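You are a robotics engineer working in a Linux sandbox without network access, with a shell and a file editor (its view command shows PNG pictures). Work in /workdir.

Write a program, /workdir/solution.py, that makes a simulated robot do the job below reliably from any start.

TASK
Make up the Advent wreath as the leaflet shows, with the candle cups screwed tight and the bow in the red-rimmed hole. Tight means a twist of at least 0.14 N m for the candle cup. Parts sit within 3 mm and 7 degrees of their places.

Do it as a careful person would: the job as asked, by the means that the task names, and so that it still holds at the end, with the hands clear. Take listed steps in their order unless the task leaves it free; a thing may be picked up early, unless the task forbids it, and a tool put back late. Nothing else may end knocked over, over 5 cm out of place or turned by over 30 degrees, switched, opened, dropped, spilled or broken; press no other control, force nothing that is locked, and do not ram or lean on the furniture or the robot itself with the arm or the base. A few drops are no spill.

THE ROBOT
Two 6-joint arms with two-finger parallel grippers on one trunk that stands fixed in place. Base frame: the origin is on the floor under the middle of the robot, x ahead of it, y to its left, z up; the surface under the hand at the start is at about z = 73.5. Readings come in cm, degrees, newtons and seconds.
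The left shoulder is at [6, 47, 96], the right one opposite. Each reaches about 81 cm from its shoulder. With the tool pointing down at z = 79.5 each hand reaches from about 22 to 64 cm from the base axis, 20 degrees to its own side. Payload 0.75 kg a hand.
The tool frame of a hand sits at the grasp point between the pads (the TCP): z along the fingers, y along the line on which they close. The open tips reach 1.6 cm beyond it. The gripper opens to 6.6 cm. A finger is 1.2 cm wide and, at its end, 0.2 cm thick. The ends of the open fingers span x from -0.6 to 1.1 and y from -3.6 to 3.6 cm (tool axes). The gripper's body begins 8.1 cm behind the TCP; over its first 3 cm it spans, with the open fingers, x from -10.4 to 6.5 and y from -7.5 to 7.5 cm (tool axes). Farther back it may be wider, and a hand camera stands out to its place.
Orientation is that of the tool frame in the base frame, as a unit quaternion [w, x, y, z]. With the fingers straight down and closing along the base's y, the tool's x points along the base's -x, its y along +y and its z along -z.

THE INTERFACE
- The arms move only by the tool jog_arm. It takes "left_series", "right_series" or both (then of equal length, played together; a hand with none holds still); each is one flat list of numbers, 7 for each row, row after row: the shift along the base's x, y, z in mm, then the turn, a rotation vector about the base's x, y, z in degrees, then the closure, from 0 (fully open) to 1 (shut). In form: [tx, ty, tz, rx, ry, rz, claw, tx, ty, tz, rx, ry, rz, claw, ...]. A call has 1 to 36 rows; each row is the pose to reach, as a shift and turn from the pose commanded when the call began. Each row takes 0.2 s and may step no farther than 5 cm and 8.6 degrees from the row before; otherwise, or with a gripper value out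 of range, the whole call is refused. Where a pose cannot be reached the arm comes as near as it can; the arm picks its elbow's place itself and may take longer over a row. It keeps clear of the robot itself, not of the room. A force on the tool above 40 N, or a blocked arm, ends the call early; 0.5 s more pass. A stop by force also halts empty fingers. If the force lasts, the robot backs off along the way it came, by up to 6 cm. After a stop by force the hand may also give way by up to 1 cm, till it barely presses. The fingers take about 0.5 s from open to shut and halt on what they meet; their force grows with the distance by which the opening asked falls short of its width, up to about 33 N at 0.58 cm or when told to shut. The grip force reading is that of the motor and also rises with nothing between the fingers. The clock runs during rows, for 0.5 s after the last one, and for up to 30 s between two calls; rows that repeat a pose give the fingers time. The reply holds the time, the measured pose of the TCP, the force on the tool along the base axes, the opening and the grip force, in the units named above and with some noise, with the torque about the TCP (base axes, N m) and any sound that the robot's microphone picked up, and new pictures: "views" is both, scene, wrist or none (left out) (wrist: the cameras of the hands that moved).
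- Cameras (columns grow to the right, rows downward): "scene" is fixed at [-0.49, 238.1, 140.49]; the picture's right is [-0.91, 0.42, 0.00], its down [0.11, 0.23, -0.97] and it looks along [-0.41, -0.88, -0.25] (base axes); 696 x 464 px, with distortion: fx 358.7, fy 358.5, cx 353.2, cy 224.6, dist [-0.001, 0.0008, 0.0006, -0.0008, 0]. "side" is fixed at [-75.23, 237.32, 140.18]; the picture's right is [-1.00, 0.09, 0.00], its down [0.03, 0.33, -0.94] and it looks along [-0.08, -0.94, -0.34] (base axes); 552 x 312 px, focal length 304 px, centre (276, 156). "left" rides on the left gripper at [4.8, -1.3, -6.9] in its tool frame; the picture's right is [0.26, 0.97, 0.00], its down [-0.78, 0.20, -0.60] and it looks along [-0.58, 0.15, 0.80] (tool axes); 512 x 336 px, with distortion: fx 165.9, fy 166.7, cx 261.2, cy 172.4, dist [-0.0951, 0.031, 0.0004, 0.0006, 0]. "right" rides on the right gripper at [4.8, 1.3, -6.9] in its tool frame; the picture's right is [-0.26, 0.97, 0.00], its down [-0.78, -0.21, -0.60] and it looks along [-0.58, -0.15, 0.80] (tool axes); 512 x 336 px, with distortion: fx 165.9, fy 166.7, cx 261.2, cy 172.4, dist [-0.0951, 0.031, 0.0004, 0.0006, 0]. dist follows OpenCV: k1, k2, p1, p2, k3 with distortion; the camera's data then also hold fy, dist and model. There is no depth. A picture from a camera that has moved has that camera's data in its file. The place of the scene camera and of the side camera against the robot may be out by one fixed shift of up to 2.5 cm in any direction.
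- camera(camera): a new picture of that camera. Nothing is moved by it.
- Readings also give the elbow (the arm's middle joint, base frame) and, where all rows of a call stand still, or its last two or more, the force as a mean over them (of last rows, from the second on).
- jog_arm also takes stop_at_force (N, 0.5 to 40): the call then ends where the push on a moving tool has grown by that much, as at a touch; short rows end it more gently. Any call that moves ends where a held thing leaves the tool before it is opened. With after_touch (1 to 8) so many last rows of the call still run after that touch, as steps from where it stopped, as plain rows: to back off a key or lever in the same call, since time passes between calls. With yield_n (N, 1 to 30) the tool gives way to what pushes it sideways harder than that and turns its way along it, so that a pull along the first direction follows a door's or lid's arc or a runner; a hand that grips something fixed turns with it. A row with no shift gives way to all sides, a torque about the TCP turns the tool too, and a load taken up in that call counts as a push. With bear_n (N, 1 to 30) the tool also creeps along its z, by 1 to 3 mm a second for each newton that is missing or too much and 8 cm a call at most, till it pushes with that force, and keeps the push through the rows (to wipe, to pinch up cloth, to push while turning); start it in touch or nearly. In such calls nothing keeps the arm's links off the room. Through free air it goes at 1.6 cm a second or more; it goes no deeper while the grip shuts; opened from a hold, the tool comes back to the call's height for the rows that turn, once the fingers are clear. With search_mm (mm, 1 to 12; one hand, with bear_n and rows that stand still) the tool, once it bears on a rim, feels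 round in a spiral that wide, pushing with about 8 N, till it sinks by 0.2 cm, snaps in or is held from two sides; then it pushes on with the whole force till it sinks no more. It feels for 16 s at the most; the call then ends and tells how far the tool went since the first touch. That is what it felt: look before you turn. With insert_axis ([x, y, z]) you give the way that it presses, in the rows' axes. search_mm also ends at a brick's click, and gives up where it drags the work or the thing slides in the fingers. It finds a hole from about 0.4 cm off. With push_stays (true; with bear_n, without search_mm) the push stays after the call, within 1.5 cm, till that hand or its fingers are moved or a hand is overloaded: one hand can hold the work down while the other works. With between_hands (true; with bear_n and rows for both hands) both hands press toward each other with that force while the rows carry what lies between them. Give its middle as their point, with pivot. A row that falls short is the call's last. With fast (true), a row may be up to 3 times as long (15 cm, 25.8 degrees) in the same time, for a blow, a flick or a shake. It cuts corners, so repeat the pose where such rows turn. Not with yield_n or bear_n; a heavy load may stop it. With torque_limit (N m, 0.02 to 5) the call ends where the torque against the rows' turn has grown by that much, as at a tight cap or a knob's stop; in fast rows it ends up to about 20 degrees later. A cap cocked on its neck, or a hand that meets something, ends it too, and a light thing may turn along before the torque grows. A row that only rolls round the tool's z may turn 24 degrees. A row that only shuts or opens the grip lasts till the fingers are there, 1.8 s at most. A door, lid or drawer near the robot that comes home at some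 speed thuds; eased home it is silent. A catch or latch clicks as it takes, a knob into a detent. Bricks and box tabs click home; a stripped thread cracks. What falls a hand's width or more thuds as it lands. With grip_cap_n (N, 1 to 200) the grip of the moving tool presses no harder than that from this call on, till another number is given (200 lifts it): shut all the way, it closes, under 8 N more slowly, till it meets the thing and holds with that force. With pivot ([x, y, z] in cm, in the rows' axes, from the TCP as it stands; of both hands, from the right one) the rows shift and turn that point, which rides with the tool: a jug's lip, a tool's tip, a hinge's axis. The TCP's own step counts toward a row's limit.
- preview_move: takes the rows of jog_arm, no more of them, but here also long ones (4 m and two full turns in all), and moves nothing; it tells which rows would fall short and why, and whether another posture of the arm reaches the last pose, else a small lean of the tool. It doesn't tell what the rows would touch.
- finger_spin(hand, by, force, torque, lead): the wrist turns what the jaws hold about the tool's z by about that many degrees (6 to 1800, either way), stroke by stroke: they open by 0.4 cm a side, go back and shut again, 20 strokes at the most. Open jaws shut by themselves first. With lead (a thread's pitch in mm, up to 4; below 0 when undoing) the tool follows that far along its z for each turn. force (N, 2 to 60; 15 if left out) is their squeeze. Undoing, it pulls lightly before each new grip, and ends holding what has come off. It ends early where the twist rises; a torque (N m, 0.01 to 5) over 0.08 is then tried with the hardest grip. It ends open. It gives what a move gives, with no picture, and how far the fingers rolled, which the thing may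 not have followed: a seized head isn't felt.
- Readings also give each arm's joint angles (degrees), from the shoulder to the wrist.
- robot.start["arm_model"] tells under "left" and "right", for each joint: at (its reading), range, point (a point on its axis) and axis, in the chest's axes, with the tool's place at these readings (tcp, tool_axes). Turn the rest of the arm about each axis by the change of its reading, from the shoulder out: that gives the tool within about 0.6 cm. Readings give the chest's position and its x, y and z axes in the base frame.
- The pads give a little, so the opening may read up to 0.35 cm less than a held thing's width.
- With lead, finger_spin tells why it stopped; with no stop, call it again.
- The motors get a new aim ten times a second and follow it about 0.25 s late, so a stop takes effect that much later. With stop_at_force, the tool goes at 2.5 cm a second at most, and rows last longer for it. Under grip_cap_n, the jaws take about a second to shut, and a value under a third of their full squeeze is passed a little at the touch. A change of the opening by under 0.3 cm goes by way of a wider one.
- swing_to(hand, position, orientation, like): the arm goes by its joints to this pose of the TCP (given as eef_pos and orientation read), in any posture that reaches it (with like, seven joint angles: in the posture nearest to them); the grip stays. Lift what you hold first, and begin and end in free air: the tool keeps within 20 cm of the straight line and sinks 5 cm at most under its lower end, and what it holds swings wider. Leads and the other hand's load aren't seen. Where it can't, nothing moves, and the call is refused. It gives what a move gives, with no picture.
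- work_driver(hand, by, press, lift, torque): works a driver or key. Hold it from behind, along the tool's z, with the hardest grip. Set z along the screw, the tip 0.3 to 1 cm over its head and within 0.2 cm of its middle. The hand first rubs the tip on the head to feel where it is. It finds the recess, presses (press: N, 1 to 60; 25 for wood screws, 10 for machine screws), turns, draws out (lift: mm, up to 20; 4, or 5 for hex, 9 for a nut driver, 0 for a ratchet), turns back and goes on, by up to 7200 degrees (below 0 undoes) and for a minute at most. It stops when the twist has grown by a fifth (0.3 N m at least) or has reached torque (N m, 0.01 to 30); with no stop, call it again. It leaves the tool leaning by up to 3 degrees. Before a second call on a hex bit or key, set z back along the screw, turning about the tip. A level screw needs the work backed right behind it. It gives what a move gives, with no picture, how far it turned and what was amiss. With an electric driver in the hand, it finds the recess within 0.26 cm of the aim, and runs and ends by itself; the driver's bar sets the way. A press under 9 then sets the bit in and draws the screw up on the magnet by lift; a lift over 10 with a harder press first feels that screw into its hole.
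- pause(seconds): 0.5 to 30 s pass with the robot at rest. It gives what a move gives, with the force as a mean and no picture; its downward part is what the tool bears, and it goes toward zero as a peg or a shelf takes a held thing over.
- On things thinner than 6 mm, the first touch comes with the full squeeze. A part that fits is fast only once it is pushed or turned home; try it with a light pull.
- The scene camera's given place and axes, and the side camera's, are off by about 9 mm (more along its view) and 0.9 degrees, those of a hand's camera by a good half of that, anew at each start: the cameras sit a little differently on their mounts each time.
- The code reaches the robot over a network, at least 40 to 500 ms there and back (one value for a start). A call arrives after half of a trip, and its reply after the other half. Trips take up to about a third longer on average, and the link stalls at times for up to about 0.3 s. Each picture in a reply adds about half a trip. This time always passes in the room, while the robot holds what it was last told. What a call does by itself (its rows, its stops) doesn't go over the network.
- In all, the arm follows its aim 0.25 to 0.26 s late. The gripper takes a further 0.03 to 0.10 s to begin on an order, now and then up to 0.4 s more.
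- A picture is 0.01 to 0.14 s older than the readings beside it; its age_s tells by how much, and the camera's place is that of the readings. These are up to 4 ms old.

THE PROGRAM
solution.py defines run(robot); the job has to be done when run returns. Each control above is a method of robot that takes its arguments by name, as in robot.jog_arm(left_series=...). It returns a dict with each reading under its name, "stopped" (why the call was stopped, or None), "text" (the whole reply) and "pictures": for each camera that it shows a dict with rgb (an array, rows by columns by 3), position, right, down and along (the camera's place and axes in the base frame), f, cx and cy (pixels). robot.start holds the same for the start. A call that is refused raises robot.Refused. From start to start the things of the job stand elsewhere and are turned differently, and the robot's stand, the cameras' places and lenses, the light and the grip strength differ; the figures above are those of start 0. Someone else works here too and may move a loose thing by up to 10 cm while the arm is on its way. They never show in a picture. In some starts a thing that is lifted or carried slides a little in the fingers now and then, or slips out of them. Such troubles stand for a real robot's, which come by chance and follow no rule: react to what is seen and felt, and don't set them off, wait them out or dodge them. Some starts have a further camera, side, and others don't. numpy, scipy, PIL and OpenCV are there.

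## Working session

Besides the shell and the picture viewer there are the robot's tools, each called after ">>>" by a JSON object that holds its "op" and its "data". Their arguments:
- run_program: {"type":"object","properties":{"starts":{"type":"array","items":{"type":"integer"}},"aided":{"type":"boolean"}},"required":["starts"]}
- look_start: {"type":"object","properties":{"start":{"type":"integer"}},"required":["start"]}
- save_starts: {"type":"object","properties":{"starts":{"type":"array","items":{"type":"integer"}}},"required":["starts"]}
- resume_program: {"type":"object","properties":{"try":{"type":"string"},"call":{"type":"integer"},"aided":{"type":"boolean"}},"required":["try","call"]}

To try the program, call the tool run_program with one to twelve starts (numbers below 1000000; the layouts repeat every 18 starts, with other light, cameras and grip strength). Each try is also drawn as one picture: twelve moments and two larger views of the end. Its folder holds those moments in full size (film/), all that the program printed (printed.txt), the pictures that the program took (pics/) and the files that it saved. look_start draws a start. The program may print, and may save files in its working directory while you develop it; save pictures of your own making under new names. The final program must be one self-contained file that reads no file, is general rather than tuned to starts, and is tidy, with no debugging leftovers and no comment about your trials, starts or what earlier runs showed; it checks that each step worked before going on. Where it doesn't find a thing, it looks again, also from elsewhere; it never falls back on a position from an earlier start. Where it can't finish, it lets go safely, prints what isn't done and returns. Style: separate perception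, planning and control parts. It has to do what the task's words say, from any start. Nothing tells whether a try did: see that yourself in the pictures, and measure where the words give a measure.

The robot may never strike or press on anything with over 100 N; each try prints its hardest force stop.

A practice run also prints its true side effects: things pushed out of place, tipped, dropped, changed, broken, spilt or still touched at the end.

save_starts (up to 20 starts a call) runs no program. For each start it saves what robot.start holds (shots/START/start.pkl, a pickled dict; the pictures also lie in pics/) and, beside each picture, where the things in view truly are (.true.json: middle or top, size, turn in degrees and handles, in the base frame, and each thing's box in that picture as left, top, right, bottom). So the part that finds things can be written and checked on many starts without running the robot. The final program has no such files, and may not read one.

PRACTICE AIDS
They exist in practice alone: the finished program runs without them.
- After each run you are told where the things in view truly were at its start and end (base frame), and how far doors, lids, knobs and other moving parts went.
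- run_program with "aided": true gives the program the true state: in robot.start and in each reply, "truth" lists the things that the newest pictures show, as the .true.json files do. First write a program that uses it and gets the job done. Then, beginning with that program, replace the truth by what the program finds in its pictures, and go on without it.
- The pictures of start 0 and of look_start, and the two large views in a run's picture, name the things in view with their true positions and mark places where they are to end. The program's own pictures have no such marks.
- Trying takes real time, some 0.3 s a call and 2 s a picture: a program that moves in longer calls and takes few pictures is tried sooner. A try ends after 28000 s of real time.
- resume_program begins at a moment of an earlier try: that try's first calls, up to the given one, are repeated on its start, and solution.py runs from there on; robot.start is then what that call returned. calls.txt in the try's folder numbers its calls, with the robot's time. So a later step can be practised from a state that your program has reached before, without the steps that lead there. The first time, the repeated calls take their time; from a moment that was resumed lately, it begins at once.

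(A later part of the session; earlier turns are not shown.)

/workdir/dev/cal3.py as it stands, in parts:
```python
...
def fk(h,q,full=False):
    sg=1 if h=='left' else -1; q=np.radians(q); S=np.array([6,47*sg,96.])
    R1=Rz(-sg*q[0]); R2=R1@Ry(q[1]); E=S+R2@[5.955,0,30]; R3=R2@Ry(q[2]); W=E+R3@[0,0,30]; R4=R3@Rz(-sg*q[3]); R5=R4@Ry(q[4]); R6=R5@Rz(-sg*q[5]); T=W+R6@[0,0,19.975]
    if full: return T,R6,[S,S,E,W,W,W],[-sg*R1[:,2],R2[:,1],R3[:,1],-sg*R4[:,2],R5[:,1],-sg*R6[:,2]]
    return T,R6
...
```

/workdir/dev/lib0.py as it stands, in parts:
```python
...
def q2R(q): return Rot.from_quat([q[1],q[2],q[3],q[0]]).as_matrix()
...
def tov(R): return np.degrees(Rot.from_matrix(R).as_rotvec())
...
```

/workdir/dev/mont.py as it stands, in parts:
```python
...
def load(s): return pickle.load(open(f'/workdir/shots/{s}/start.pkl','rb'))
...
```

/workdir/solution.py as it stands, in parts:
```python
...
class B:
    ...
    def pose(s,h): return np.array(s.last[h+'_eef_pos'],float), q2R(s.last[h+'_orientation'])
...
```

```bash
cd /workdir/dev; cat > fr.py <<'E'
from cal3 import *
out=pickle.load(open('/workdir/runs/005_start2/out.pkl','rb')); h='left'
def rq(r):
    q=np.array(r[h+'_joint angles'])[[0,1,3,4,5,6]]
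    def f(x):
        T,R,P,A=fk(h,x,True); return np.r_[(T-r[h+'_eef_pos'])/0.01,(P[2]-r[h+'_elbow'])/0.01,tov(R@q2R(r[h+'_orientation']).T)/0.05,(x-q)/0.04]
    s=least_squares(f,q); return s.x,np.abs(s.fun).max()
pq=None
for i,(qc,r) in enumerate(out):
    q,m=rq(r)
    if pq is not None and (i<30 or 76<i<92): print(i,'dc',qc-pc,'dq',q-pq,'err',q-qc,round(m,1),r[h+'_wrist_force'])
    pq,pc=q,qc
print(out[0][1]['text'])
E
python3 fr.py
```

```text
1 dc [ 0.25 -0.26  1.92  0.31 -1.61  1.08] dq [-0.13  0.65  0.95  0.17 -0.96  0.03] err [-0.28  1.11 -0.51 -0.09  0.63 -0.43] 16.7 [2.2, -1.8, 1.2]
2 dc [ 0.52  0.38 -0.42 -0.76 -0.37  0.02] dq [ 0.56 -0.32  0.46 -0.75 -0.87  0.23] err [-0.24  0.41  0.38 -0.07  0.14 -0.22] 19.0 [-1.8, 3.2, 1.8]
3 dc [-0.47 -0.04 -0.37 -0.22 -0.16 -0.09] dq [-0.16  0.41 -0.24  0.1  -0.19 -0.07] err [ 0.07  0.87  0.51  0.25  0.11 -0.2 ] 9.7 [-2.6, 2.0, 0.8]
4 dc [ 0.41  1.04 -0.19  2.05 -1.    0.53] dq [ 0.2   1.25 -0.6   1.36 -0.71  0.55] err [-0.14  1.08  0.1  -0.44  0.39 -0.18] 25.0 [-3.6, 4.7, 1.4]
5 dc [ 0.09  0.01 -0.11 -0.14 -0.07  0.03] dq [ 0.01 -0.    0.   -0.01 -0.09  0.01] err [-0.22  1.07  0.22 -0.32  0.37 -0.21] 25.0 [-5.4, 7.5, 0.4]
6 dc [-0.3  -0.06 -0.07  0.24  0.1   0.16] dq [-0.02 -0.26  0.27  0.07 -0.14  0.19] err [ 0.06  0.87  0.56 -0.49  0.13 -0.17] 13.0 [-1.8, 3.4, 1.1]
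7 dc [-0.2  -0.04  0.35  0.67 -0.57  0.68] dq [-0.02  0.01  0.01  0.99 -0.38  0.5 ] err [ 0.24  0.92  0.21 -0.18  0.32 -0.35] 13.2 [-0.6, 0.1, 1.1]
8 dc [ 0.81  0.47  0.24 -0.28  1.31  1.76] dq [ 0.41 -0.16  0.42 -0.19  0.74  2.06] err [-0.15  0.29  0.39 -0.09 -0.25 -0.05] 6.6 [1.8, 0.1, 2.9]
9 dc [0. 0. 0. 0. 0. 0.] dq [ 0.01  0.01  0.05 -0.02 -0.01  0.01] err [-0.14  0.3   0.44 -0.11 -0.26 -0.04] 6.4 [0.9, 1.2, 2.7]
10 dc [ 2.48  1.14 -0.27 -5.51  2.36 -2.21] dq [ 2.11  1.44 -0.36 -4.85  2.43 -1.82] err [-0.51  0.6   0.35  0.55 -0.19  0.35] 20.2 [0.0, 0.8, 2.0]
11 dc [-0.52  0.16  0.26  0.42 -0.71 -0.4 ] dq [ 0.21  0.13  0.17 -0.03 -0.51 -0.58] err [0.21 0.57 0.27 0.1  0.02 0.17] 6.8 [-1.4, -0.2, 2.2]
12 dc [-0.09 -0.23  0.52 -0.15  0.1  -0.08] dq [-0.01 -0.02  0.3  -0.13  0.02 -0.09] err [ 0.29  0.78  0.05  0.12 -0.06  0.16] 10.7 [-1.9, 0.8, 1.0]
13 dc [ 1.58  1.32  0.95 -3.31  0.08  1.03] dq [ 0.74  1.26  0.77 -3.01  0.49  0.3 ] err [-0.55  0.72 -0.13  0.41  0.35 -0.57] 9.4 [-0.9, 1.7, 1.4]
14 dc [ 0.1  -0.06  0.27 -0.2  -0.1   0.14] dq [ 0.08 -0.01  0.43 -0.05 -0.27  0.28] err [-0.57  0.77  0.03  0.55  0.19 -0.43] 12.3 [2.5, -1.3, 1.7]
15 dc [ 0.01  0.6   0.08 -0.28 -0.17 -0.49] dq [ 0.27  0.3   0.67 -0.61 -0.31  0.14] err [-0.32  0.47  0.62  0.23  0.05  0.2 ] 13.5 [-4.0, 6.5, 1.3]
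16 dc [-0.38  0.19  0.26  0.58 -0.34  0.76] dq [-0.13  0.2  -0.11  0.54 -0.54 -0.09] err [-0.07  0.48  0.25  0.19 -0.15 -0.65] 27.1 [1.2, -0.6, 3.0]
17 dc [-0.17  0.94 -0.39 -0.66  0.22  0.93] dq [ 0.03  1.04 -0.28 -0.6   0.14  0.81] err [ 0.14  0.57  0.36  0.25 -0.24 -0.76] 20.3 [-1.7, 0.4, 2.6]
18 dc [0. 0. 0. 0. 0. 0.] dq [-0.02  0.01  0.02  0.02  0.01  0.03] err [ 0.12  0.58  0.38  0.28 -0.22 -0.73] 19.9 [-0.8, 0.9, 2.7]
19 dc [-3.82 -6.72 -7.06  3.02  2.44 -0.89] dq [-3.69 -5.51 -6.31  2.69  2.47  0.04] err [ 0.25  1.79  1.12 -0.05 -0.19  0.2 ] 12.8 [0.3, -0.8, -4.1]
20 dc [-0.07 -0.43  0.52 -0.77 -0.43  0.37] dq [-0.28 -0.15  0.06 -0.15  0.02 -0.08] err [ 0.04  2.07  0.66  0.57  0.26 -0.25] 36.1 [-0.2, -0.5, -4.0]
21 dc [-0.45  0.08 -0.17  0.03 -0.02  0.06] dq [-0.05  0.   -0.35 -0.47  0.15  0.08] err [ 0.43  2.    0.48  0.07  0.44 -0.23] 16.9 [1.2, -1.6, -4.1]
22 dc [ 0.69 -0.76  2.13  1.09  1.27  1.75] dq [-0.02 -0.69  1.93  1.19  0.73  1.68] err [-0.28  2.07  0.28  0.17 -0.1  -0.3 ] 7.9 [6.5, -8.1, -1.5]
23 dc [ 0.08  0.08  0.01 -0.21 -0.02 -0.12] dq [ 0.12 -0.14  0.15 -0.33 -0.05  0.25] err [-0.24  1.84  0.42  0.05 -0.13  0.07] 6.7 [7.4, -7.3, -0.9]
24 dc [-0.43  0.08 -0.26 -0.46 -0.47  0.12] dq [ 0.   -0.02  0.01 -0.38 -0.38 -0.  ] err [ 0.19  1.74  0.69  0.13 -0.03 -0.06] 7.3 [3.3, -4.3, -1.8]
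25 dc [ 0.11  0.4  -0.01  0.47  0.63  0.52] dq [-0.02 -0.01 -0.02  0.1   0.4   0.02] err [ 0.06  1.34  0.68 -0.24 -0.26 -0.55] 7.7 [5.8, -4.8, -1.0]
26 dc [-1.42  0.74  0.31  0.38  0.33  0.34] dq [-1.19 -0.15  0.23  0.74  0.35  0.53] err [ 0.29  0.45  0.6   0.12 -0.25 -0.37] 29.5 [0.9, -0.4, 1.9]
27 dc [0. 0. 0. 0. 0. 0.] dq [-0.01  0.02  0.03 -0.    0.02  0.04] err [ 0.28  0.46  0.62  0.11 -0.23 -0.33] 30.1 [0.3, -0.5, 1.7]
28 dc [ 1.8   0.27 -4.22  3.35 -5.21 -2.78] dq [ 1.4   0.36 -3.85  3.19 -4.76 -2.31] err [-0.12  0.56  0.99 -0.05  0.22  0.13] 16.5 [-7.4, 9.2, -0.4]
29 dc [-0.12  0.03 -0.51 -0.31 -0.01 -0.89] dq [ 0.    0.15 -0.56  0.01  0.01 -0.81] err [0.   0.67 0.94 0.27 0.24 0.21] 9.8 [-7.6, 7.9, -2.0]
77 dc [ 0.32 -0.22  0.11  0.13 -0.11  0.18] dq [ 0.4   0.29  0.51 -0.67 -0.62  0.37] err [-0.17  1.87  0.48 -0.27 -0.01 -0.09] 11.4 [13.0, -12.1, -0.5]
78 dc [-1.44  2.12 -2.01  1.38 -1.68  1.73] dq [-1.08  1.43 -2.06  1.66 -1.67  1.57] err [ 0.19  1.19  0.43  0.01  0.   -0.25] 10.5 [6.2, -5.7, 1.0]
79 dc [-0.04  0.02  0.01  0.17 -0.05 -0.45] dq [-0.01 -0.02  0.38 -0.09 -0.38  0.1 ] err [ 0.22  1.15  0.81 -0.24 -0.33  0.3 ] 11.0 [6.7, -7.3, 0.8]
80 dc [-0.23  0.06 -0.2   0.35  0.46 -0.07] dq [-0.15 -0.   -0.51  0.5   0.95 -0.2 ] err [ 0.3   1.1   0.5  -0.08  0.16  0.17] 15.2 [-9.2, 7.7, -1.5]
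81 dc [-0.45  0.42  0.49 -0.13  0.95 -0.16] dq [-0.26  0.12  1.69 -0.17 -0.09 -0.16] err [ 0.49  0.81  1.7  -0.12 -0.87  0.17] 16.0 [8.6, -9.2, 0.9]
82 dc [-0.68 -0.09  0.97 -0.84  1.76 -0.81] dq [-0.83  0.23 -0.23 -0.62  2.85 -0.89] err [0.34 1.13 0.5  0.1  0.22 0.09] 6.3 [-10.3, 9.7, -0.7]
83 dc [0. 0. 0. 0. 0. 0.] dq [-0.04  0.   -0.18 -0.04  0.12 -0.01] err [0.3  1.14 0.32 0.06 0.35 0.07] 6.0 [-11.1, 9.7, -1.6]
84 dc [ 5.7  -0.04  3.22  4.41 -3.13  2.49] dq [ 5.43  0.26  3.39  3.93 -3.51  2.19] err [ 0.04  1.43  0.49 -0.41 -0.04 -0.23] 25.6 [4.6, -5.9, -0.8]
85 dc [-0.03 -0.22  0.45  0.64  0.46  1.2 ] dq [-0.02 -0.02  0.68  0.92  0.42  0.83] err [ 0.04  1.63  0.72 -0.13 -0.08 -0.59] 26.5 [-3.5, 3.8, -3.1]
86 dc [ 0.22  0.26 -0.16  0.03  0.17 -0.01] dq [ 0.03  0.02  0.58 -0.03 -0.55  0.2 ] err [-0.15  1.4   1.46 -0.19 -0.8  -0.39] 25.4 [5.4, -7.1, -2.4]
87 dc [ 0.3   0.43  1.27 -0.15 -0.52 -1.24] dq [ 0.13  0.11  0.71  0.12 -0.04 -0.56] err [-0.32  1.08  0.9   0.08 -0.32  0.3 ] 29.2 [6.4, -7.5, -0.1]
88 dc [-0.09  0.12 -0.01  0.12 -0.19 -0.29] dq [ 0.   -0.05 -0.04  0.    0.13  0.  ] err [-0.23  0.92  0.87 -0.03  0.01  0.59] 28.6 [-10.0, 11.8, 0.1]
89 dc [-0.31  0.34  0.48  0.15 -0.36 -0.06] dq [ 0.05  0.44  0.63 -0.01 -0.88 -0.39] err [ 0.13  1.01  1.03 -0.2  -0.5   0.26] 19.3 [5.8, -8.3, -0.3]
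90 dc [-0.09 -0.1  -1.13 -0.39 -0.09  0.68] dq [-0.01  0.02 -2.1  -0.04  0.89  0.04] err [ 0.21  1.13  0.05  0.14  0.48 -0.38] 18.2 [-3.2, 3.6, 1.6]
91 dc [ 0.1   0.84 -0.35 -0.23 -3.51  0.42] dq [ 0.05  0.48  0.15 -0.44 -3.91  0.64] err [ 0.17  0.77  0.56 -0.07  0.07 -0.16] 12.8 [-1.9, 2.4, 1.8]
time: 1.3
left_eef_pos: [38.62, 7.96, 88.92]
left_orientation: [-0.006, 0.254, 0.967, 0.004]
left_wrist_force: [0.4, -1.0, 3.5]
left_wrist_torque: [0.08, 0.07, 0.13]
left_finger_gap: 6.59
left_grasp_force: 0.1
left_joint angles: [50.1, 35.5, 0.0, 70.1, 0.1, 75.2, 20.6]
left_elbow: [20.18, 30.01, 117.3]
right_eef_pos: [27.04, -10.22, 105.66]
right_orientation: [-0.005, -0.003, 1.0, -0.009]
right_wrist_force: [1.7, 1.9, 0.6]
right_wrist_torque: [-0.09, 0.04, -0.04]
right_finger_gap: 6.58
right_grasp_force: 0.1
right_joint angles: [60.2, 13.6, 0.0, 72.8, 0.0, 94.8, 59.9]
right_elbow: [12.43, -35.79, 123.77]
chest position: [0.01, -0.01, 95.99]
chest axes: [[1.0, 0.0, 0.0], [0.0, 1.0, 0.0], [0.0, 0.0, 1.0]]
```

```bash
cd /workdir/dev; cat > fr.py <<'E'
from cal3 import *
out=pickle.load(open('/workdir/runs/005_start2/out.pkl','rb')); h='left'
pq=None; RR=[]
for i,(qc,r) in enumerate(out):
    q=np.array(r[h+'_joint angles'])[[0,1,3,4,5,6]]; T,R,P,A=fk(h,q,True); Tc,Rc=fk(h,qc)
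    e=np.r_[T-r[h+'_eef_pos'],P[2]-r[h+'_elbow'],tov(R@q2R(r[h+'_orientation']).T)]; RR.append(e)
    if pq is not None and (i<28): print(i,'dc',qc-pc,'dq',q-pq,'err',(q-qc).round(1),'pos',np.array(r[h+'_eef_pos'])-Tc,'elb',e[3:6])
    pq,pc=q,qc
print(np.std(RR,0),np.mean(RR,0))
E
python3 fr.py
```

```text
1 dc [ 0.25 -0.26  1.92  0.31 -1.61  1.08] dq [ 0.   0.1  1.6  0.  -1.3  0.1] err [-0.2  0.9 -0.2 -0.2  0.5 -0.4] pos [ 0.09  0.27 -0.67] elb [-0.26  0.07  0.16]
2 dc [ 0.52  0.38 -0.42 -0.76 -0.37  0.02] dq [ 0.4  0.1  0.  -0.5 -0.6  0.1] err [-0.3  0.6  0.2  0.   0.3 -0.3] pos [ 0.04  0.38 -0.6 ] elb [ 0.24 -0.11 -0.03]
3 dc [-0.47 -0.04 -0.37 -0.22 -0.16 -0.09] dq [-0.1  0.3 -0.1 -0.1 -0.3  0. ] err [ 0.1  0.9  0.5  0.2  0.1 -0.2] pos [-0.39  0.21 -1.04] elb [-0.09  0.   -0.12]
4 dc [ 0.41  1.04 -0.19  2.05 -1.    0.53] dq [ 0.1  0.8 -0.1  1.6 -1.   0.5] err [-0.2  0.7  0.6 -0.3  0.1 -0.2] pos [-0.02  0.53 -0.91] elb [-0.01  0.26  0.4 ]
5 dc [ 0.09  0.01 -0.11 -0.14 -0.07  0.03] dq [ 0.   0.   0.   0.  -0.1  0. ] err [-0.3  0.7  0.7 -0.1  0.1 -0.3] pos [-0.03  0.58 -0.95] elb [-0.01  0.26  0.4 ]
6 dc [-0.3  -0.06 -0.07  0.24  0.1   0.16] dq [ 0.   0.1 -0.1  0.   0.1  0.2] err [-0.   0.8  0.7 -0.4  0.1 -0.2] pos [-0.2   0.46 -1.05] elb [ 0.04  0.16 -0.  ]
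7 dc [-0.2  -0.04  0.35  0.67 -0.57  0.68] dq [ 0.   0.   0.   1.  -0.4  0.5] err [ 0.2  0.9  0.3 -0.1  0.3 -0.4] pos [-0.33  0.21 -0.91] elb [ 0.04  0.16 -0.  ]
8 dc [ 0.81  0.47  0.24 -0.28  1.31  1.76] dq [ 0.5  0.   0.1 -0.3  0.9  2.1] err [-0.1  0.4  0.2 -0.1 -0.1 -0.1] pos [ 0.06  0.21 -0.51] elb [ 0.08 -0.1  -0.1 ]
9 dc [0. 0. 0. 0. 0. 0.] dq [0.  0.1 0.1 0.  0.  0. ] err [-0.1  0.5  0.3 -0.1 -0.1 -0.1] pos [ 0.04  0.22 -0.54] elb [ 0.11 -0.13 -0.14]
10 dc [ 2.48  1.14 -0.27 -5.51  2.36 -2.21] dq [ 2.3  1.   0.  -5.1  2.2 -1.7] err [-0.3  0.4  0.5  0.3 -0.3  0.4] pos [-0.01  0.32 -0.66] elb [-0.32 -0.06  0.17]
11 dc [-0.52  0.16  0.26  0.42 -0.71 -0.4 ] dq [ 0.   0.3  0.   0.3 -0.4 -0.7] err [0.2 0.5 0.3 0.2 0.  0.1] pos [-0.31  0.09 -0.62] elb [0.02 0.09 0.02]
12 dc [-0.09 -0.23  0.52 -0.15  0.1  -0.08] dq [ 0.   0.   0.3 -0.2  0.  -0.1] err [ 0.3  0.7  0.   0.2 -0.1  0.1] pos [-0.31 -0.05 -0.71] elb [-0.05  0.12 -0.06]
13 dc [ 1.58  1.32  0.95 -3.31  0.08  1.03] dq [ 0.8  1.3  0.8 -3.2  0.5  0.4] err [-0.5  0.7 -0.1  0.3  0.3 -0.5] pos [ 0.11  0.35 -0.56] elb [-0.12 -0.11  0.02]
14 dc [ 0.1  -0.06  0.27 -0.2  -0.1   0.14] dq [ 0.1  0.   0.4 -0.1 -0.3  0.3] err [-0.5  0.8  0.   0.4  0.1 -0.4] pos [ 0.04  0.37 -0.67] elb [-0.15 -0.13  0.02]
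15 dc [ 0.01  0.6   0.08 -0.28 -0.17 -0.49] dq [ 0.1  0.5  0.4 -0.3 -0.1  0. ] err [-0.4  0.7  0.3  0.3  0.2  0.1] pos [-0.06  0.5  -0.75] elb [ 0.2  -0.03 -0.21]
16 dc [-0.38  0.19  0.26  0.58 -0.34  0.76] dq [ 0.   0.1  0.   0.4 -0.6  0. ] err [-0.   0.6  0.1  0.2 -0.  -0.6] pos [-0.11  0.13 -0.58] elb [-0.14  0.1  -0.32]
17 dc [-0.17  0.94 -0.39 -0.66  0.22  0.93] dq [ 0.   0.8  0.1 -0.5  0.   0.8] err [ 0.2  0.5  0.6  0.3 -0.3 -0.8] pos [-0.32  0.09 -0.63] elb [ 0.05 -0.09  0.25]
18 dc [0. 0. 0. 0. 0. 0.] dq [0. 0. 0. 0. 0. 0.] err [ 0.2  0.5  0.6  0.3 -0.3 -0.8] pos [-0.32  0.11 -0.65] elb [ 0.05 -0.09  0.25]
19 dc [-3.82 -6.72 -7.06  3.02  2.44 -0.89] dq [-3.7 -5.4 -6.4  2.7  2.5  0. ] err [ 0.3  1.8  1.2  0.  -0.2  0.1] pos [-0.53  0.33 -2.2 ] elb [ 0.07 -0.04  0.14]
20 dc [-0.07 -0.43  0.52 -0.77 -0.43  0.37] dq [-0.1 -0.1 -0.1 -0.5  0.1  0.1] err [ 0.2  2.1  0.6  0.3  0.3 -0.1] pos [-0.59  0.21 -2.27] elb [-0.42 -0.05 -0.27]
21 dc [-0.45  0.08 -0.17  0.03 -0.02  0.06] dq [-0.4  0.  -0.3  0.   0.1 -0.1] err [ 0.3  2.   0.5  0.2  0.4 -0.3] pos [-0.61  0.15 -2.09] elb [ 0.09  0.2  -0.11]
22 dc [ 0.69 -0.76  2.13  1.09  1.27  1.75] dq [ 0.1 -0.8  2.1  1.   0.7  1.7] err [-0.3  2.   0.4  0.2 -0.1 -0.3] pos [-0.04  0.35 -1.96] elb [-0.07  0.11  0.02]
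23 dc [ 0.08  0.08  0.01 -0.21 -0.02 -0.12] dq [ 0.1 -0.1  0.  -0.3  0.   0.3] err [-0.3  1.8  0.4  0.1 -0.1  0.1] pos [-0.04  0.35 -1.86] elb [ 0.05 -0.03  0.08]
24 dc [-0.43  0.08 -0.26 -0.46 -0.47  0.12] dq [ 0.   0.   0.  -0.4 -0.4  0. ] err [ 0.1  1.7  0.7  0.1 -0.  -0.1] pos [-0.45  0.21 -1.92] elb [ 0.05 -0.03  0.08]
25 dc [ 0.11  0.4  -0.01  0.47  0.63  0.52] dq [0.  0.  0.  0.1 0.4 0. ] err [ 0.   1.3  0.7 -0.2 -0.3 -0.6] pos [-0.19  0.28 -1.53] elb [ 0.05 -0.03  0.08]
26 dc [-1.42  0.74  0.31  0.38  0.33  0.34] dq [-1.1  0.   0.   0.6  0.5  0.6] err [ 0.4  0.6  0.4 -0.  -0.1 -0.3] pos [-0.38 -0.07 -0.75] elb [-0.18 -0.01 -0.35]
27 dc [0. 0. 0. 0. 0. 0.] dq [0. 0. 0. 0. 0. 0.] err [ 0.4  0.6  0.4 -0.  -0.1 -0.3] pos [-0.38 -0.05 -0.78] elb [-0.18 -0.01 -0.35]
[0.03 0.02 0.03 0.15 0.14 0.16 0.06 0.06 0.06] [-0.01  0.    0.    0.03 -0.    0.01  0.03  0.03 -0.05]
```

```bash
cd /workdir/dev; cat > fr.py <<'E'
from cal3 import *
out=pickle.load(open('/workdir/runs/005_start2/out.pkl','rb')); h='left'
def rq(r):
    q=np.array(r[h+'_joint angles'])[[0,1,3,4,5,6]]
    def f(x):
        T,R=fk(h,x); return np.r_[(T-r[h+'_eef_pos'])/0.01,tov(R@q2R(r[h+'_orientation']).T)/0.05,(x-q)/0.03]
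    return least_squares(f,q).x
Q=np.array([rq(r) for qc,r in out]); C=np.array([qc for qc,r in out])
im=np.full((900,1500,3),255,np.uint8)
for j in range(6):
    y0=75+150*j; cv2.line(im,(0,y0),(1500,y0),(200,200,200))
    for s in (-1,1): cv2.line(im,(0,y0+s*30),(1500,y0+s*30),(230,230,230))
    for i in range(1,len(Q)):
        x=10+i*13; e=Q[i,j]-C[i,j]; d=Q[i,j]-Q[i-1,j]; dc=C[i,j]-C[i-1,j]
        col=(0,0,255) if d>0.08 else (255,0,0) if d<-0.08 else (0,0,0)
        cv2.circle(im,(x,int(y0-e*30)),3,col,-1)
        cv2.line(im,(x,int(y0-e*30)),(x,int(y0-e*30+np.clip(dc,-1.5,1.5)*15)),(0,160,0))
cv2.imwrite('/workdir/view/s.png',im)
for j in range(6):
    d=np.diff(Q[:,j]); e=(Q-C)[1:,j]; dc=np.diff(C[:,j]); ok=np.abs(dc)<15
    print(j,'up',e[(d>.15)&ok].mean().round(2),e[(d>.15)&ok].std().round(2),'dn',e[(d<-.15)&ok].mean().round(2),e[(d<-.15)&ok].std().round(2))
E
python3 fr.py
```

```text
0 up -0.28 0.09 dn 0.28 0.11
1 up 0.77 0.36 dn 1.77 0.16
2 up 0.47 0.49 dn 0.73 0.36
3 up 0.05 0.22 dn 0.18 0.23
4 up 0.06 0.29 dn 0.11 0.29
5 up -0.25 0.28 dn 0.13 0.22
```

View /workdir/view/s.png

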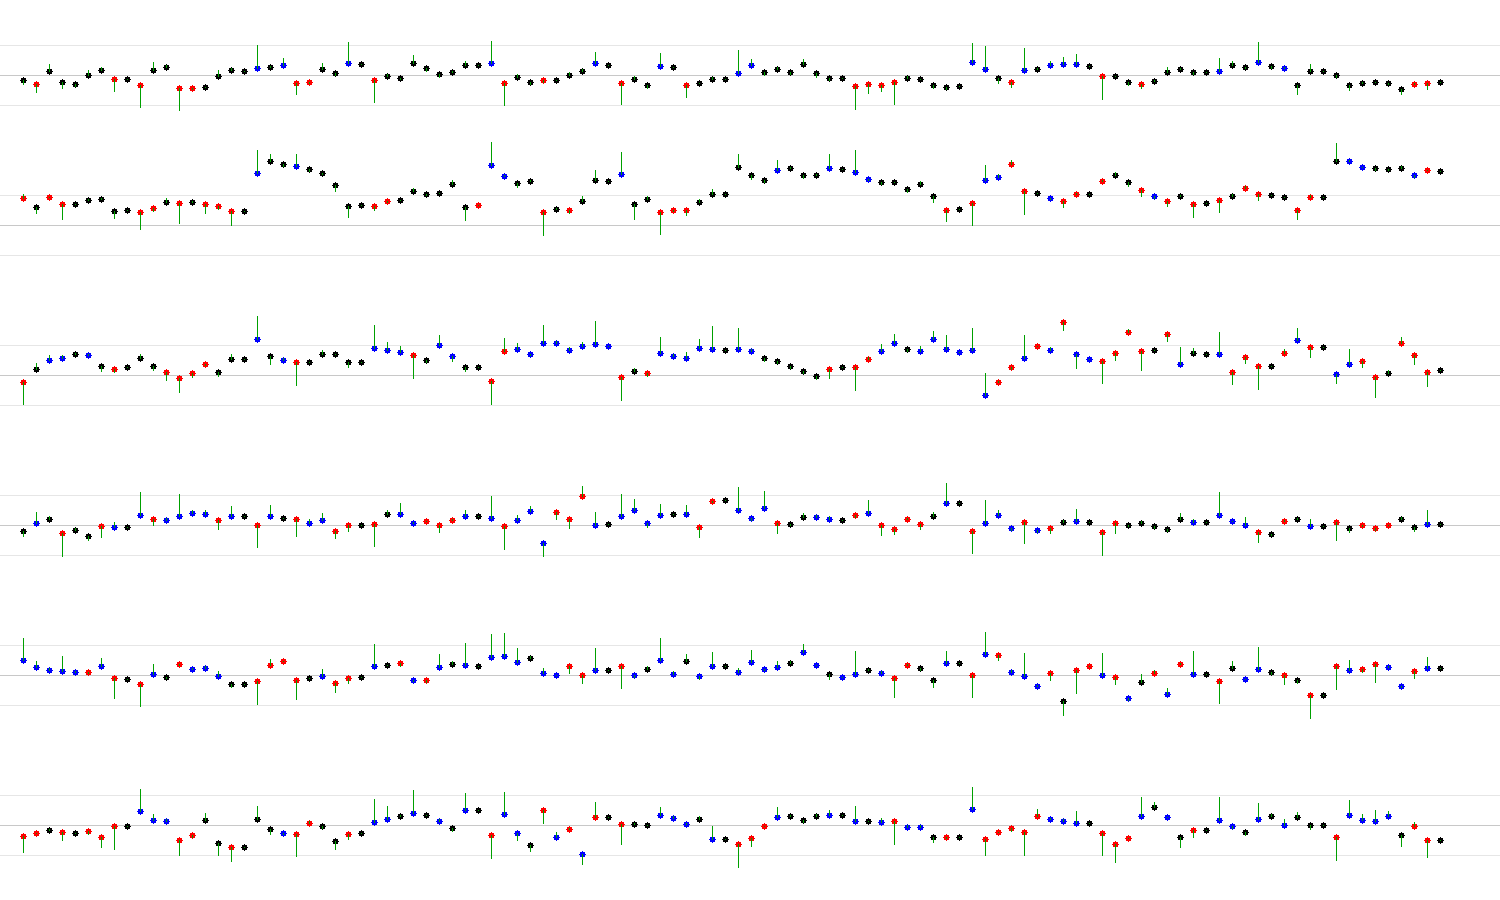

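```bash
cd /workdir
mkdir -p src; cat > src/10_geometry.py <<'E'
import itertools

import cv2
import numpy as np
from scipy import ndimage, optimize
from scipy.spatial.transform import Rotation

# Lengths are in cm and angles in degrees throughout.

# ======================================================================
# Geometry
# ======================================================================

SIDES = ("left", "right")
UP = np.array([0.0, 0.0, 1.0])
RAD = np.pi / 180


def other(side):
    return "right" if side == "left" else "left"


def norm(v):
    return np.linalg.norm(v, axis=-1)


def unit(v):
    v = np.asarray(v, float)
    return v / np.maximum(norm(v), 1e-12)[..., None]


def turn(vector):
    """Rotation matrix of a rotation vector."""
    return cv2.Rodrigues(np.asarray(vector, float) * RAD)[0]


def turn_vector(matrix):
    return Rotation.from_matrix(matrix).as_rotvec() / RAD


def angle_between(a, b):
    return np.arccos(np.clip(np.sum(unit(a) * unit(b), axis=-1), -1, 1)) / RAD


def heading(azimuth):
    return np.array([np.cos(azimuth * RAD), np.sin(azimuth * RAD), 0.0])


def azimuth_of(v):
    return np.arctan2(v[1], v[0]) / RAD


def wrap(angle):
    return (angle + 180) % 360 - 180


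def skew(v):
    return np.array([[0, -v[2], v[1]], [v[2], 0, -v[0]], [-v[1], v[0], 0]])


def about_y(angle):
    c, s = np.cos(angle * RAD), np.sin(angle * RAD)
    return np.array([[c, 0, s], [0, 1, 0], [-s, 0, c]])


def about_z(angle):
    c, s = np.cos(angle * RAD), np.sin(angle * RAD)
    return np.array([[c, -s, 0], [s, c, 0], [0, 0, 1]])


def tool_axes(azimuth, lean=0.0):
    """Fingers down, leaning towards the azimuth; the camera sits behind them and looks that way."""
    return about_z(azimuth) @ about_y(180 - lean)


def basis(axis):
    """Two unit vectors square to an axis and to each other."""
    helper = UP if abs(axis[2]) < 0.9 else np.array([1.0, 0, 0])
    first = unit(np.cross(helper, axis))
    return first, np.cross(axis, first)


class Kinematics:
    """One arm: base yaw, shoulder, elbow and a spherical wrist."""

    MOVING = [0, 1, 3, 4, 5, 6]
    UPPER = np.array([5.955, 0.0, 30.0])
    FORE = 30.0
    HAND = 19.975

    def __init__(self, start, side):
        model = start["arm_model"][side]
        self.shoulder = np.array(start["chest position"]) + model["point"][1]
        self.sense = np.sign(model["axis"][0][2])
        self.limits = np.array(model["range"], float)[self.MOVING]

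    def chain(self, q):
        """Tool place and axes, and a point and the axis of each joint."""
        base = about_z(self.sense * q[0])
        upper = base @ about_y(q[1])
        fore = upper @ about_y(q[2])
        rolled = fore @ about_z(self.sense * q[3])
        pitched = rolled @ about_y(q[4])
        axes = pitched @ about_z(self.sense * q[5])
        elbow = self.shoulder + upper @ self.UPPER
        wrist = elbow + fore[:, 2] * self.FORE
        points = np.array([self.shoulder, self.shoulder, elbow, wrist, wrist, wrist])
        spins = np.array([self.sense * UP, base[:, 1], base[:, 1], self.sense * fore[:, 2],
                          rolled[:, 1], self.sense * axes[:, 2]])
        return wrist + axes[:, 2] * self.HAND, axes, points, spins

    def forward(self, q):
        return self.chain(q)[:2]

    def inverse(self, place, axes):
        """Joint angles with the elbow up and the wrist bent down, or None out of reach."""
        reach = place - axes[:, 2] * self.HAND - self.shoulder
        out, span, upper = np.hypot(reach[0], reach[1]), norm(reach), norm(self.UPPER)
        cosine = (span ** 2 - upper ** 2 - self.FORE ** 2) / (2 * upper * self.FORE)
        if abs(cosine) > 1:
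            return None
        bend = np.arccos(cosine)
        crook = np.arctan2(self.UPPER[0], self.UPPER[2])
        lead = np.arctan2(self.FORE * np.sin(bend), upper + self.FORE * cosine)
        yaw = azimuth_of(reach)
        shoulder = (np.arctan2(out, reach[2]) - lead - crook) / RAD
        elbow = (bend + crook) / RAD
        m = (about_z(yaw) @ about_y(shoulder + elbow)).T @ axes
        pitch = np.arccos(np.clip(m[2, 2], -1, 1)) / RAD
        roll, spin = np.arctan2(m[1, 2], m[0, 2]) / RAD, np.arctan2(m[2, 1], -m[2, 0]) / RAD
        return np.array([self.sense * yaw, shoulder, elbow, self.sense * roll, pitch, self.sense * spin])

    def load(self, q):
        """Rough torque (N m) of the arm's own weight on the shoulder and the elbow."""
        _, axes, points, spins = self.chain(q)
        elbow, wrist = points[2], points[3]
        weights = np.array([8.0, 7.2, 6.6])
        centres = np.array([0.3 * self.shoulder + 0.7 * elbow, 0.38 * elbow + 0.62 * wrist,
                            wrist + 9 * axes[:, 2]])
        outward = np.cross(spins[1], UP)
        return np.array([weights @ ((centres - self.shoulder) @ outward),
                         weights[1:] @ ((centres[1:] - elbow) @ outward)]) / 100


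class View:
    """A hand camera's picture together with the joint readings it was taken at."""

    def __init__(self, picture, side, joints, gap):
        self.rgb, self.side, self.joints, self.gap = picture["rgb"], side, joints, gap
        self.focal = np.array([picture["f"], picture.get("fy", picture["f"])])
        self.centre = np.array([picture["cx"], picture["cy"]])
        self.dist = np.array(picture.get("dist", np.zeros(5)), float)
        self.height, self.width = self.rgb.shape[:2]
        self.place = np.array(picture["position"], float)
        self.axes = Rotation.from_matrix(
            np.array([picture["right"], picture["down"], picture["along"]]).T).as_matrix()
        self.tool = None

    def project(self, points):
        """Pixels of points; those behind the camera land far outside the picture."""
        local = (np.asarray(points, float) - self.place) @ self.axes
        flat = local[..., :2] / np.maximum(local[..., 2:], 1e-3)
        x, y = flat[..., 0], flat[..., 1]
        k1, k2, p1, p2, k3 = self.dist
        r2 = np.minimum(x * x + y * y, 1e3)
        scale = 1 + r2 * (k1 + r2 * (k2 + r2 * k3))
        bent = np.stack([x * scale + 2 * p1 * x * y + p2 * (r2 + 2 * x * x),
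                         y * scale + 2 * p2 * x * y + p1 * (r2 + 2 * y * y)], axis=-1)
        return bent * self.focal + self.centre

    def flatten(self, pixels):
        """Undistorted coordinates on the plane one unit ahead of the camera."""
        matrix = np.array([[self.focal[0], 0, self.centre[0]], [0, self.focal[1], self.centre[1]], [0, 0, 1]])
        pixels = np.asarray(pixels, float)
        flat = cv2.undistortPointsIter(pixels.reshape(-1, 1, 2), matrix, self.dist, None, None, (3, 30, 1e-6))
        return flat.reshape(pixels.shape)

    def rays(self, pixels):
        flat = self.flatten(pixels)
        return unit(np.concatenate([flat, np.ones_like(flat[..., :1])], axis=-1)) @ self.axes.T

    def on_level(self, pixels, z):
        rays = self.rays(pixels)
        return self.place + rays * ((z - self.place[2]) / np.minimum(rays[..., 2:], -1e-3))

    def inside(self, pixels, margin=0):
        x, y = pixels[..., 0], pixels[..., 1]
        return (x >= margin) & (x <= self.width - 1 - margin) & (y >= margin) & (y <= self.height - 1 - margin)
E
cat > src/30_calibration.py <<'E'


# ======================================================================
# Perception: the wreath, and the arms' true geometry measured against it
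# ======================================================================

RING = 12.0
# Each site of the wreath: its bearing from the back as the leaflet draws it, and its mark.
SITES = [(180, "red"), (135, "stud"), (112, "hole"), (90, "hole"), (68, "hole"), (45, "stud"), (12, "hole"),
         (-12, "hole"), (-45, "stud"), (-68, "hole"), (-90, "hole"), (-112, "hole"), (-135, "stud")]
BEARINGS = np.array([bearing for bearing, _ in SITES], float)


def green_mask(rgb):
    r, g, b = np.moveaxis(rgb.astype(np.float32), -1, 0)
    return (g > 1.1 * r + 2) & (g > 1.05 * b)


def find_marks(view):
    """Rims and washers: bright patches enclosed by green. Returns (pixel, kind) pairs."""
    image = view.rgb.astype(np.float32)
    labels, _ = ndimage.label(~ndimage.binary_closing(green_mask(view.rgb)))
    marks = []
    for index, box in enumerate(ndimage.find_objects(labels), 1):
        rows, columns = box
        if min(rows.start, columns.start) < 3 or rows.stop > view.height - 3 or columns.stop > view.width - 3:
            continue
        box = np.s_[rows.start - 2:rows.stop + 2, columns.start - 2:columns.stop + 2]
        patch, blob = image[box], labels[box] == index
        if not 14 <= blob.sum() <= 2500:
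            continue
        pixels = patch[blob]
        bright = pixels[pixels[:, 0] >= np.percentile(pixels[:, 0], 80)].mean(axis=0)
        if bright[0] < 90:
            continue
        kind = "red" if bright[0] > 1.6 * bright[1] else "hole" if bright[0] > 1.18 * bright[2] else "stud"
        level = patch[..., 0] - (0.5 * patch[..., 1] if kind == "red" else 0)
        fine = cv2.resize(level * ndimage.binary_dilation(blob), None, fx=4, fy=4, interpolation=cv2.INTER_CUBIC)
        points = np.argwhere(fine > 0.6 * np.percentile(level[blob], 85))[:, ::-1]
        if len(points) < 50:
            continue
        outline = (cv2.convexHull(points.astype(np.int32))[:, 0] + 0.5) / 4 - 0.5
        marks.append((outline + [box[1].start, box[0].start], kind))
    return marks


def mark_centre(view, outline):
    """The pixel of a level disc's true centre, and the disc's widths along its two axes."""
    flat = view.on_level(outline, view.place[2] - 10)[:, :2] - view.place[:2]
    moments = cv2.moments(flat.astype(np.float32))
    area = max(moments["m00"], 1e-9)
    centre = np.array([moments["m10"], moments["m01"]]) / area
    spread = np.linalg.eigvalsh([[moments["mu20"], moments["mu11"]], [moments["mu11"], moments["mu02"]]]) / area
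    return view.project(view.place + np.append(centre, -10)), 4 * np.sqrt(np.maximum(spread, 0)) / 10


class Calibration:
    """Joint zero errors, camera mounts and the wreath's pose, fitted to the marks seen so far."""

    WREATH = slice(0, 4)
    PER_ARM = 14
    ARM_SPREAD = np.r_[2, 2, 2, 5, 2, 2, 0.1, 0.2, [0.5] * 3, [0.5] * 3]
    JOINT_NOISE = 0.1
    PIXEL_NOISE = 0.2

    def __init__(self, kinematics, table_z):
        self.kinematics = kinematics
        self.mounts = {}
        self.sightings = []
        self.found = False
        self.prior = np.zeros(4 + 2 * self.PER_ARM)
        self.prior[2] = table_z + 4.0
        self.spread = np.r_[50, 50, 1.0, 90, self.ARM_SPREAD, self.ARM_SPREAD]
        self.values = self.prior.copy()
        self.information = np.diag(self.spread ** -2.0)

    def first(self, side):
        return 4 + self.PER_ARM * SIDES.index(side)

    def joint_error(self, side, q):
        """What the true joint angles have more than the readings."""
        own = self.values[self.first(side):]
        error = own[:6].copy()
        error[1:3] += own[6:8] * self.kinematics[side].load(q)
        return error

    def mount(self, side):
        own = self.values[self.first(side):]
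        place, axes = self.mounts[side]
        return place + own[8:11], turn(own[11:14]) @ axes

    def sites(self):
        x, y, z, yaw = self.values[self.WREATH]
        return np.array([x, y, z]) + RING * np.array([heading(bearing + yaw) for bearing in BEARINGS])

    def locate(self, view, slack=0.0):
        """Give a view the camera's and the tool's true pose."""
        q = view.joints + self.joint_error(view.side, view.joints) + slack
        view.tool = place, axes = self.kinematics[view.side].forward(q)
        offset, tilt = self.mount(view.side)
        view.place, view.axes = place + axes @ offset, axes @ tilt
        return view

    def adopt(self, view):
        """Take the nominal mount from the first view of a hand and sharpen the joint readings of each."""
        arm = self.kinematics[view.side]
        place, axes = arm.forward(view.joints)
        offset, tilt = self.mounts.setdefault(view.side, (axes.T @ (view.place - place), axes.T @ view.axes))
        axes = view.axes @ tilt.T
        sharper = arm.inverse(view.place - axes @ offset, axes)
        if sharper is not None and np.abs(sharper - view.joints).max() < 0.15:
            view.joints = (view.joints + sharper) / 2
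        return self.locate(view)

    def linearise(self, view, points):
        """Flat picture coordinates of points and their change with joints, own parameters and the points."""
        arm = self.kinematics[view.side]
        _, axes, pivots, spins = arm.chain(view.joints + self.joint_error(view.side, view.joints))
        self.locate(view)
        local = (points - view.place) @ view.axes
        flat = local[:, :2] / local[:, 2:]
        by_local = np.concatenate([np.tile(np.eye(2), (len(points), 1, 1)), -flat[:, :, None]], axis=2)
        by_point = by_local / local[:, 2, None, None] @ view.axes.T
        by_joint = -by_point @ np.cross(spins, points[:, None] - pivots).transpose(0, 2, 1) * RAD
        by_tilt = by_point @ np.array([skew(v) for v in points - view.place]) @ axes * RAD
        by_own = np.concatenate([by_joint, by_joint[..., 1:3] * arm.load(view.joints), -by_point @ axes, by_tilt], 2)
        return flat, by_joint, by_own, by_point

    def equations(self, view, indices, seen):
        """Residuals in pixels of one view's marks, their Jacobian and that by the joints alone."""
        sites = self.sites()[indices]
        flat, by_joint, by_own, by_point = self.linearise(view, sites)
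        jacobian = np.zeros((len(indices), 2, len(self.values)))
        jacobian[..., :3] = by_point
        jacobian[..., 3] = np.einsum("nij,nj->ni", by_point, np.cross(UP, sites - self.values[:3])) * RAD
        jacobian[..., self.first(view.side):self.first(view.side) + self.PER_ARM] = by_own
        focal = view.focal[0]
        return (focal * (seen - flat).ravel(), focal * jacobian.reshape(-1, len(self.values)),
                focal * by_joint.reshape(-1, 6))

    def weigh(self, residual, by_joint):
        """Weights that allow for each view's own small joint slack and for stray marks."""
        noise = np.full(len(residual), self.PIXEL_NOISE)
        shared = self.JOINT_NOISE ** 2 * by_joint @ by_joint.T
        for _ in range(3):
            weight = np.linalg.inv(np.diag(noise ** 2) + shared)
            left = noise ** 2 * (weight @ residual)
            noise = self.PIXEL_NOISE * np.sqrt(1 + (left / (2 * self.PIXEL_NOISE)) ** 2)
        return weight

    def solve(self, rounds=2):
        for step in range(rounds):
            information = np.diag(self.spread ** -2.0)
            pull = information @ (self.prior - self.values)
            for view, indices, seen in self.sightings:
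                residual, jacobian, by_joint = self.equations(view, indices, seen)
                settled = step >= rounds - 2
                weight = self.weigh(residual * settled, by_joint)
                if settled:
                    weight /= max(1.0, residual @ weight @ residual / (4 * len(residual)))
                information += jacobian.T @ weight @ jacobian
                pull += jacobian.T @ weight @ residual
            self.values += np.linalg.solve(information, pull)
            self.information = information

    def recognise(self, view, pixels, kinds):
        """Match marks to sites by their pattern alone. Returns site index -> mark index."""
        flat = view.flatten(pixels)
        level = view.on_level(pixels, self.values[2])[:, :2] @ [1, 1j]
        ring = RING * np.exp(1j * BEARINGS * RAD)
        alike = np.array([[kind == mark or {kind, mark} == {"stud", "hole"} for _, mark in SITES] for kind in kinds])
        same = np.array([[kind == mark for _, mark in SITES] for kind in kinds])
        guesses = []
        for a, b in itertools.combinations(range(len(level)), 2):
            if abs(level[a] - level[b]) < 8:
                continue
            for i, j in itertools.product(np.flatnonzero(same[a]), np.flatnonzero(same[b])):
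                gain = (level[a] - level[b]) / (ring[i] - ring[j]) if i != j else 0
                centre = level[a] - gain * ring[i]
                if not 0.8 < abs(gain) < 1.25:
                    continue
                if self.found and (abs(wrap(np.angle(gain) / RAD - self.values[3])) > 15
                                   or abs(centre - self.values[:2] @ [1, 1j]) > 8):
                    continue
                apart = np.abs(level[:, None] - centre - gain * ring) + 9 * ~alike + 0.8 * ~same
                guesses.append((np.minimum(apart.min(axis=1), 2).sum(), apart))
        model = np.c_[ring.real, ring.imag, np.zeros(len(ring))]
        best = {}
        for _, apart in sorted(guesses, key=lambda guess: guess[0])[:12]:
            pairs = {site: mark for mark, site in enumerate(apart.argmin(axis=1))
                     if apart[mark, site] < 2 and apart[:, site].argmin() == mark}
            while len(pairs) >= max(6, len(best) + 1):
                points, seen = model[list(pairs)], flat[list(pairs.values())]
                _, spin, shift = cv2.solvePnP(points, seen, np.eye(3), None, flags=cv2.SOLVEPNP_SQPNP)
                error = norm(cv2.projectPoints(points, spin, shift, np.eye(3), None)[0][:, 0] - seen) * view.focal[0]
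                if error.max() < 1.0:
                    best = pairs
                    break
                pairs.pop(list(pairs)[error.argmax()])
        return best

    def observe(self, view, bare=range(len(SITES))):
        """Use the marks in a view; bare lists the sites that nothing covers yet. Returns how many were used."""
        pixels, kinds = [], []
        for outline, kind in find_marks(view):
            pixel, widths = mark_centre(view, outline)
            widths = widths * (view.place[2] - self.values[2])
            if 0.9 < widths[0] and widths[1] < min(2.9, 1.2 * widths[0] + 0.1):
                pixels.append(pixel)
                kinds.append(kind)
        if not pixels:
            return 0
        pixels = np.array(pixels)
        trained = sum(seen.side == view.side for seen, _, _ in self.sightings) >= 5
        if trained:
            apart = norm(view.on_level(pixels, self.values[2])[:, None] - self.sites())
            pairs = {site: apart[:, site].argmin() for site in bare if apart[:, site].min() < 0.9}
        else:
            pairs = self.recognise(view, pixels, kinds) if len(pixels) >= 6 else {}
        if not pairs:
            return 0
        indices, pixels = list(pairs), pixels[list(pairs.values())]
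        if not self.found:
            level = view.on_level(pixels, self.values[2])[:, :2] @ [1, 1j]
            ring = RING * np.exp(1j * BEARINGS[indices] * RAD)
            yaw = np.angle(np.vdot(ring - ring.mean(), level - level.mean()))
            centre = level.mean() - ring.mean() * np.exp(1j * yaw)
            self.values[[0, 1, 3]] = self.prior[[0, 1, 3]] = centre.real, centre.imag, yaw / RAD
            self.found = True
        self.sightings.append((view, indices, view.flatten(pixels)))
        self.solve(2 if trained else 5)
        residual, _, by_joint = self.equations(*self.sightings[-1])
        self.locate(view, self.JOINT_NOISE ** 2 * by_joint.T @ self.weigh(residual, by_joint) @ residual)
        return len(indices)
E
cat > dev/build.py <<'E'
import sys,glob
src=''.join(open(f).read() for f in sorted(glob.glob('/workdir/src/*.py')))
extra=''.join(open('/workdir/dev/'+f).read() for f in sys.argv[1:])
open('/workdir/dev/sol.py','w').write(src)
open('/workdir/solution.py','w').write(src+('\n'+extra if extra else ''))
E
cat > dev/t1.py <<'E'
from sol import *
import pickle,time
np.set_printoptions(precision=2,suppress=True,linewidth=200)
for run in ('004_start0','004_start1','004_start2'):
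    L=pickle.load(open(f'/workdir/runs/{run}/log.pkl','rb')); st=L[0][2]
    kin={s:Kinematics(st,s) for s in SIDES}; cal=Calibration(kin,73.5); t=time.time(); ns=[]
    for n,kw,r in L:
        for s in SIDES:
            if s in r['pictures']:
                q=np.array(r[s+'_joint angles'])[Kinematics.MOVING]
                if q[2]<25: continue
                v=cal.adopt(View(r['pictures'][s],s,q,r[s+'_finger_gap'])); ns.append(cal.observe(v))
    print(run,ns,time.time()-t); print(cal.values[:4],np.sqrt(np.diag(np.linalg.inv(cal.information)))[:4]); print(cal.values[4:].reshape(2,-1))
    print(np.array([np.abs(cal.equations(*s)[0]).max() for s in cal.sightings]).round(1))
E
cd dev; python3 build.py; python3 t1.py
```

```text
004_start0 [10, 9, 10, 7, 6, 8, 7, 9, 7, 4, 1, 3, 7, 6, 1, 5, 4, 6, 1, 0, 3, 9, 10, 9, 8, 9, 7, 8, 6, 6, 8, 6, 4, 6, 4, 8, 9, 4, 0, 3] 1.2664432525634766
[41.29 -4.84 77.57  0.27] [0.08 0.07 0.13 0.09]
[[-1.49 -0.64  0.27  3.09  0.42 -0.1   0.06  0.03  0.65 -0.17 -0.55 -0.37 -0.51  0.01]
 [-0.04 -0.25 -0.21  1.02 -0.85  1.2   0.01  0.01  0.22  0.34 -0.45 -0.33  0.35  0.05]]
[1.2 0.5 0.4 0.2 0.4 1.1 1.5 1.5 1.7 0.9 0.3 0.3 0.8 1.  0.3 0.6 1.4 0.9 0.4 0.7 0.3 0.5 0.3 0.3 0.8 0.9 0.8 0.4 0.4 0.7 0.7 0.9 0.3 0.1 0.3 0.2 0.3 0.3]
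004_start1 [8, 10, 9, 9, 10, 11, 8, 6, 6, 5, 4, 8, 6, 3, 4, 7, 8, 9, 4, 1, 3, 9, 7, 7, 8, 8, 0, 7, 4, 2, 5, 8, 7, 3, 7, 4, 6, 1, 0, 1] 1.2423527240753174
[41.54  5.73 77.5   0.2 ] [0.09 0.08 0.13 0.1 ]
[[ 1.6   0.87 -0.42 -6.86 -0.13  0.89  0.   -0.1  -0.24  0.01  0.23  0.03  0.3  -0.05]
 [-0.67  0.4  -0.29  3.5  -1.36  2.29 -0.02 -0.12  0.43 -0.25 -0.09  0.13 -0.08  0.17]]
[1.5 0.4 0.2 0.3 1.  0.7 0.7 1.  1.1 1.1 0.3 0.9 0.6 0.6 0.3 1.  0.5 0.5 0.6 0.2 0.5 0.9 0.5 0.8 0.9 0.4 0.6 0.5 0.5 0.5 0.3 1.4 0.5 0.3 0.8 0.5 0.4 0.3]
004_start2 [10, 9, 10, 8, 7, 9, 8, 6, 7, 5, 1, 4, 8, 5, 4, 7, 7, 9, 2, 0, 3, 10, 8, 8, 8, 8, 5, 7, 5, 1, 6, 8, 6, 4, 7, 6, 8, 3, 0, 2] 1.1824736595153809
[40.69 -0.05 77.2  -0.28] [0.09 0.08 0.13 0.1 ]
[[ 1.47  1.11 -0.2  -4.12  0.69  1.39 -0.02 -0.09  0.19 -0.08 -1.1  -0.27 -0.04 -0.08]
 [ 0.26  0.93 -0.17 -1.65  1.55 -1.8  -0.05  0.    0.33  0.03 -0.01 -0.26  0.04 -0.11]]
[0.6 0.6 0.5 0.2 0.3 0.7 1.2 3.1 1.8 1.4 0.  0.6 1.2 1.7 0.4 0.6 0.6 0.6 0.7 0.9 1.  0.6 0.6 0.6 1.2 5.3 1.5 1.1 0.4 0.3 1.6 2.3 0.2 0.3 0.5 0.4 0.8 0.6]
```

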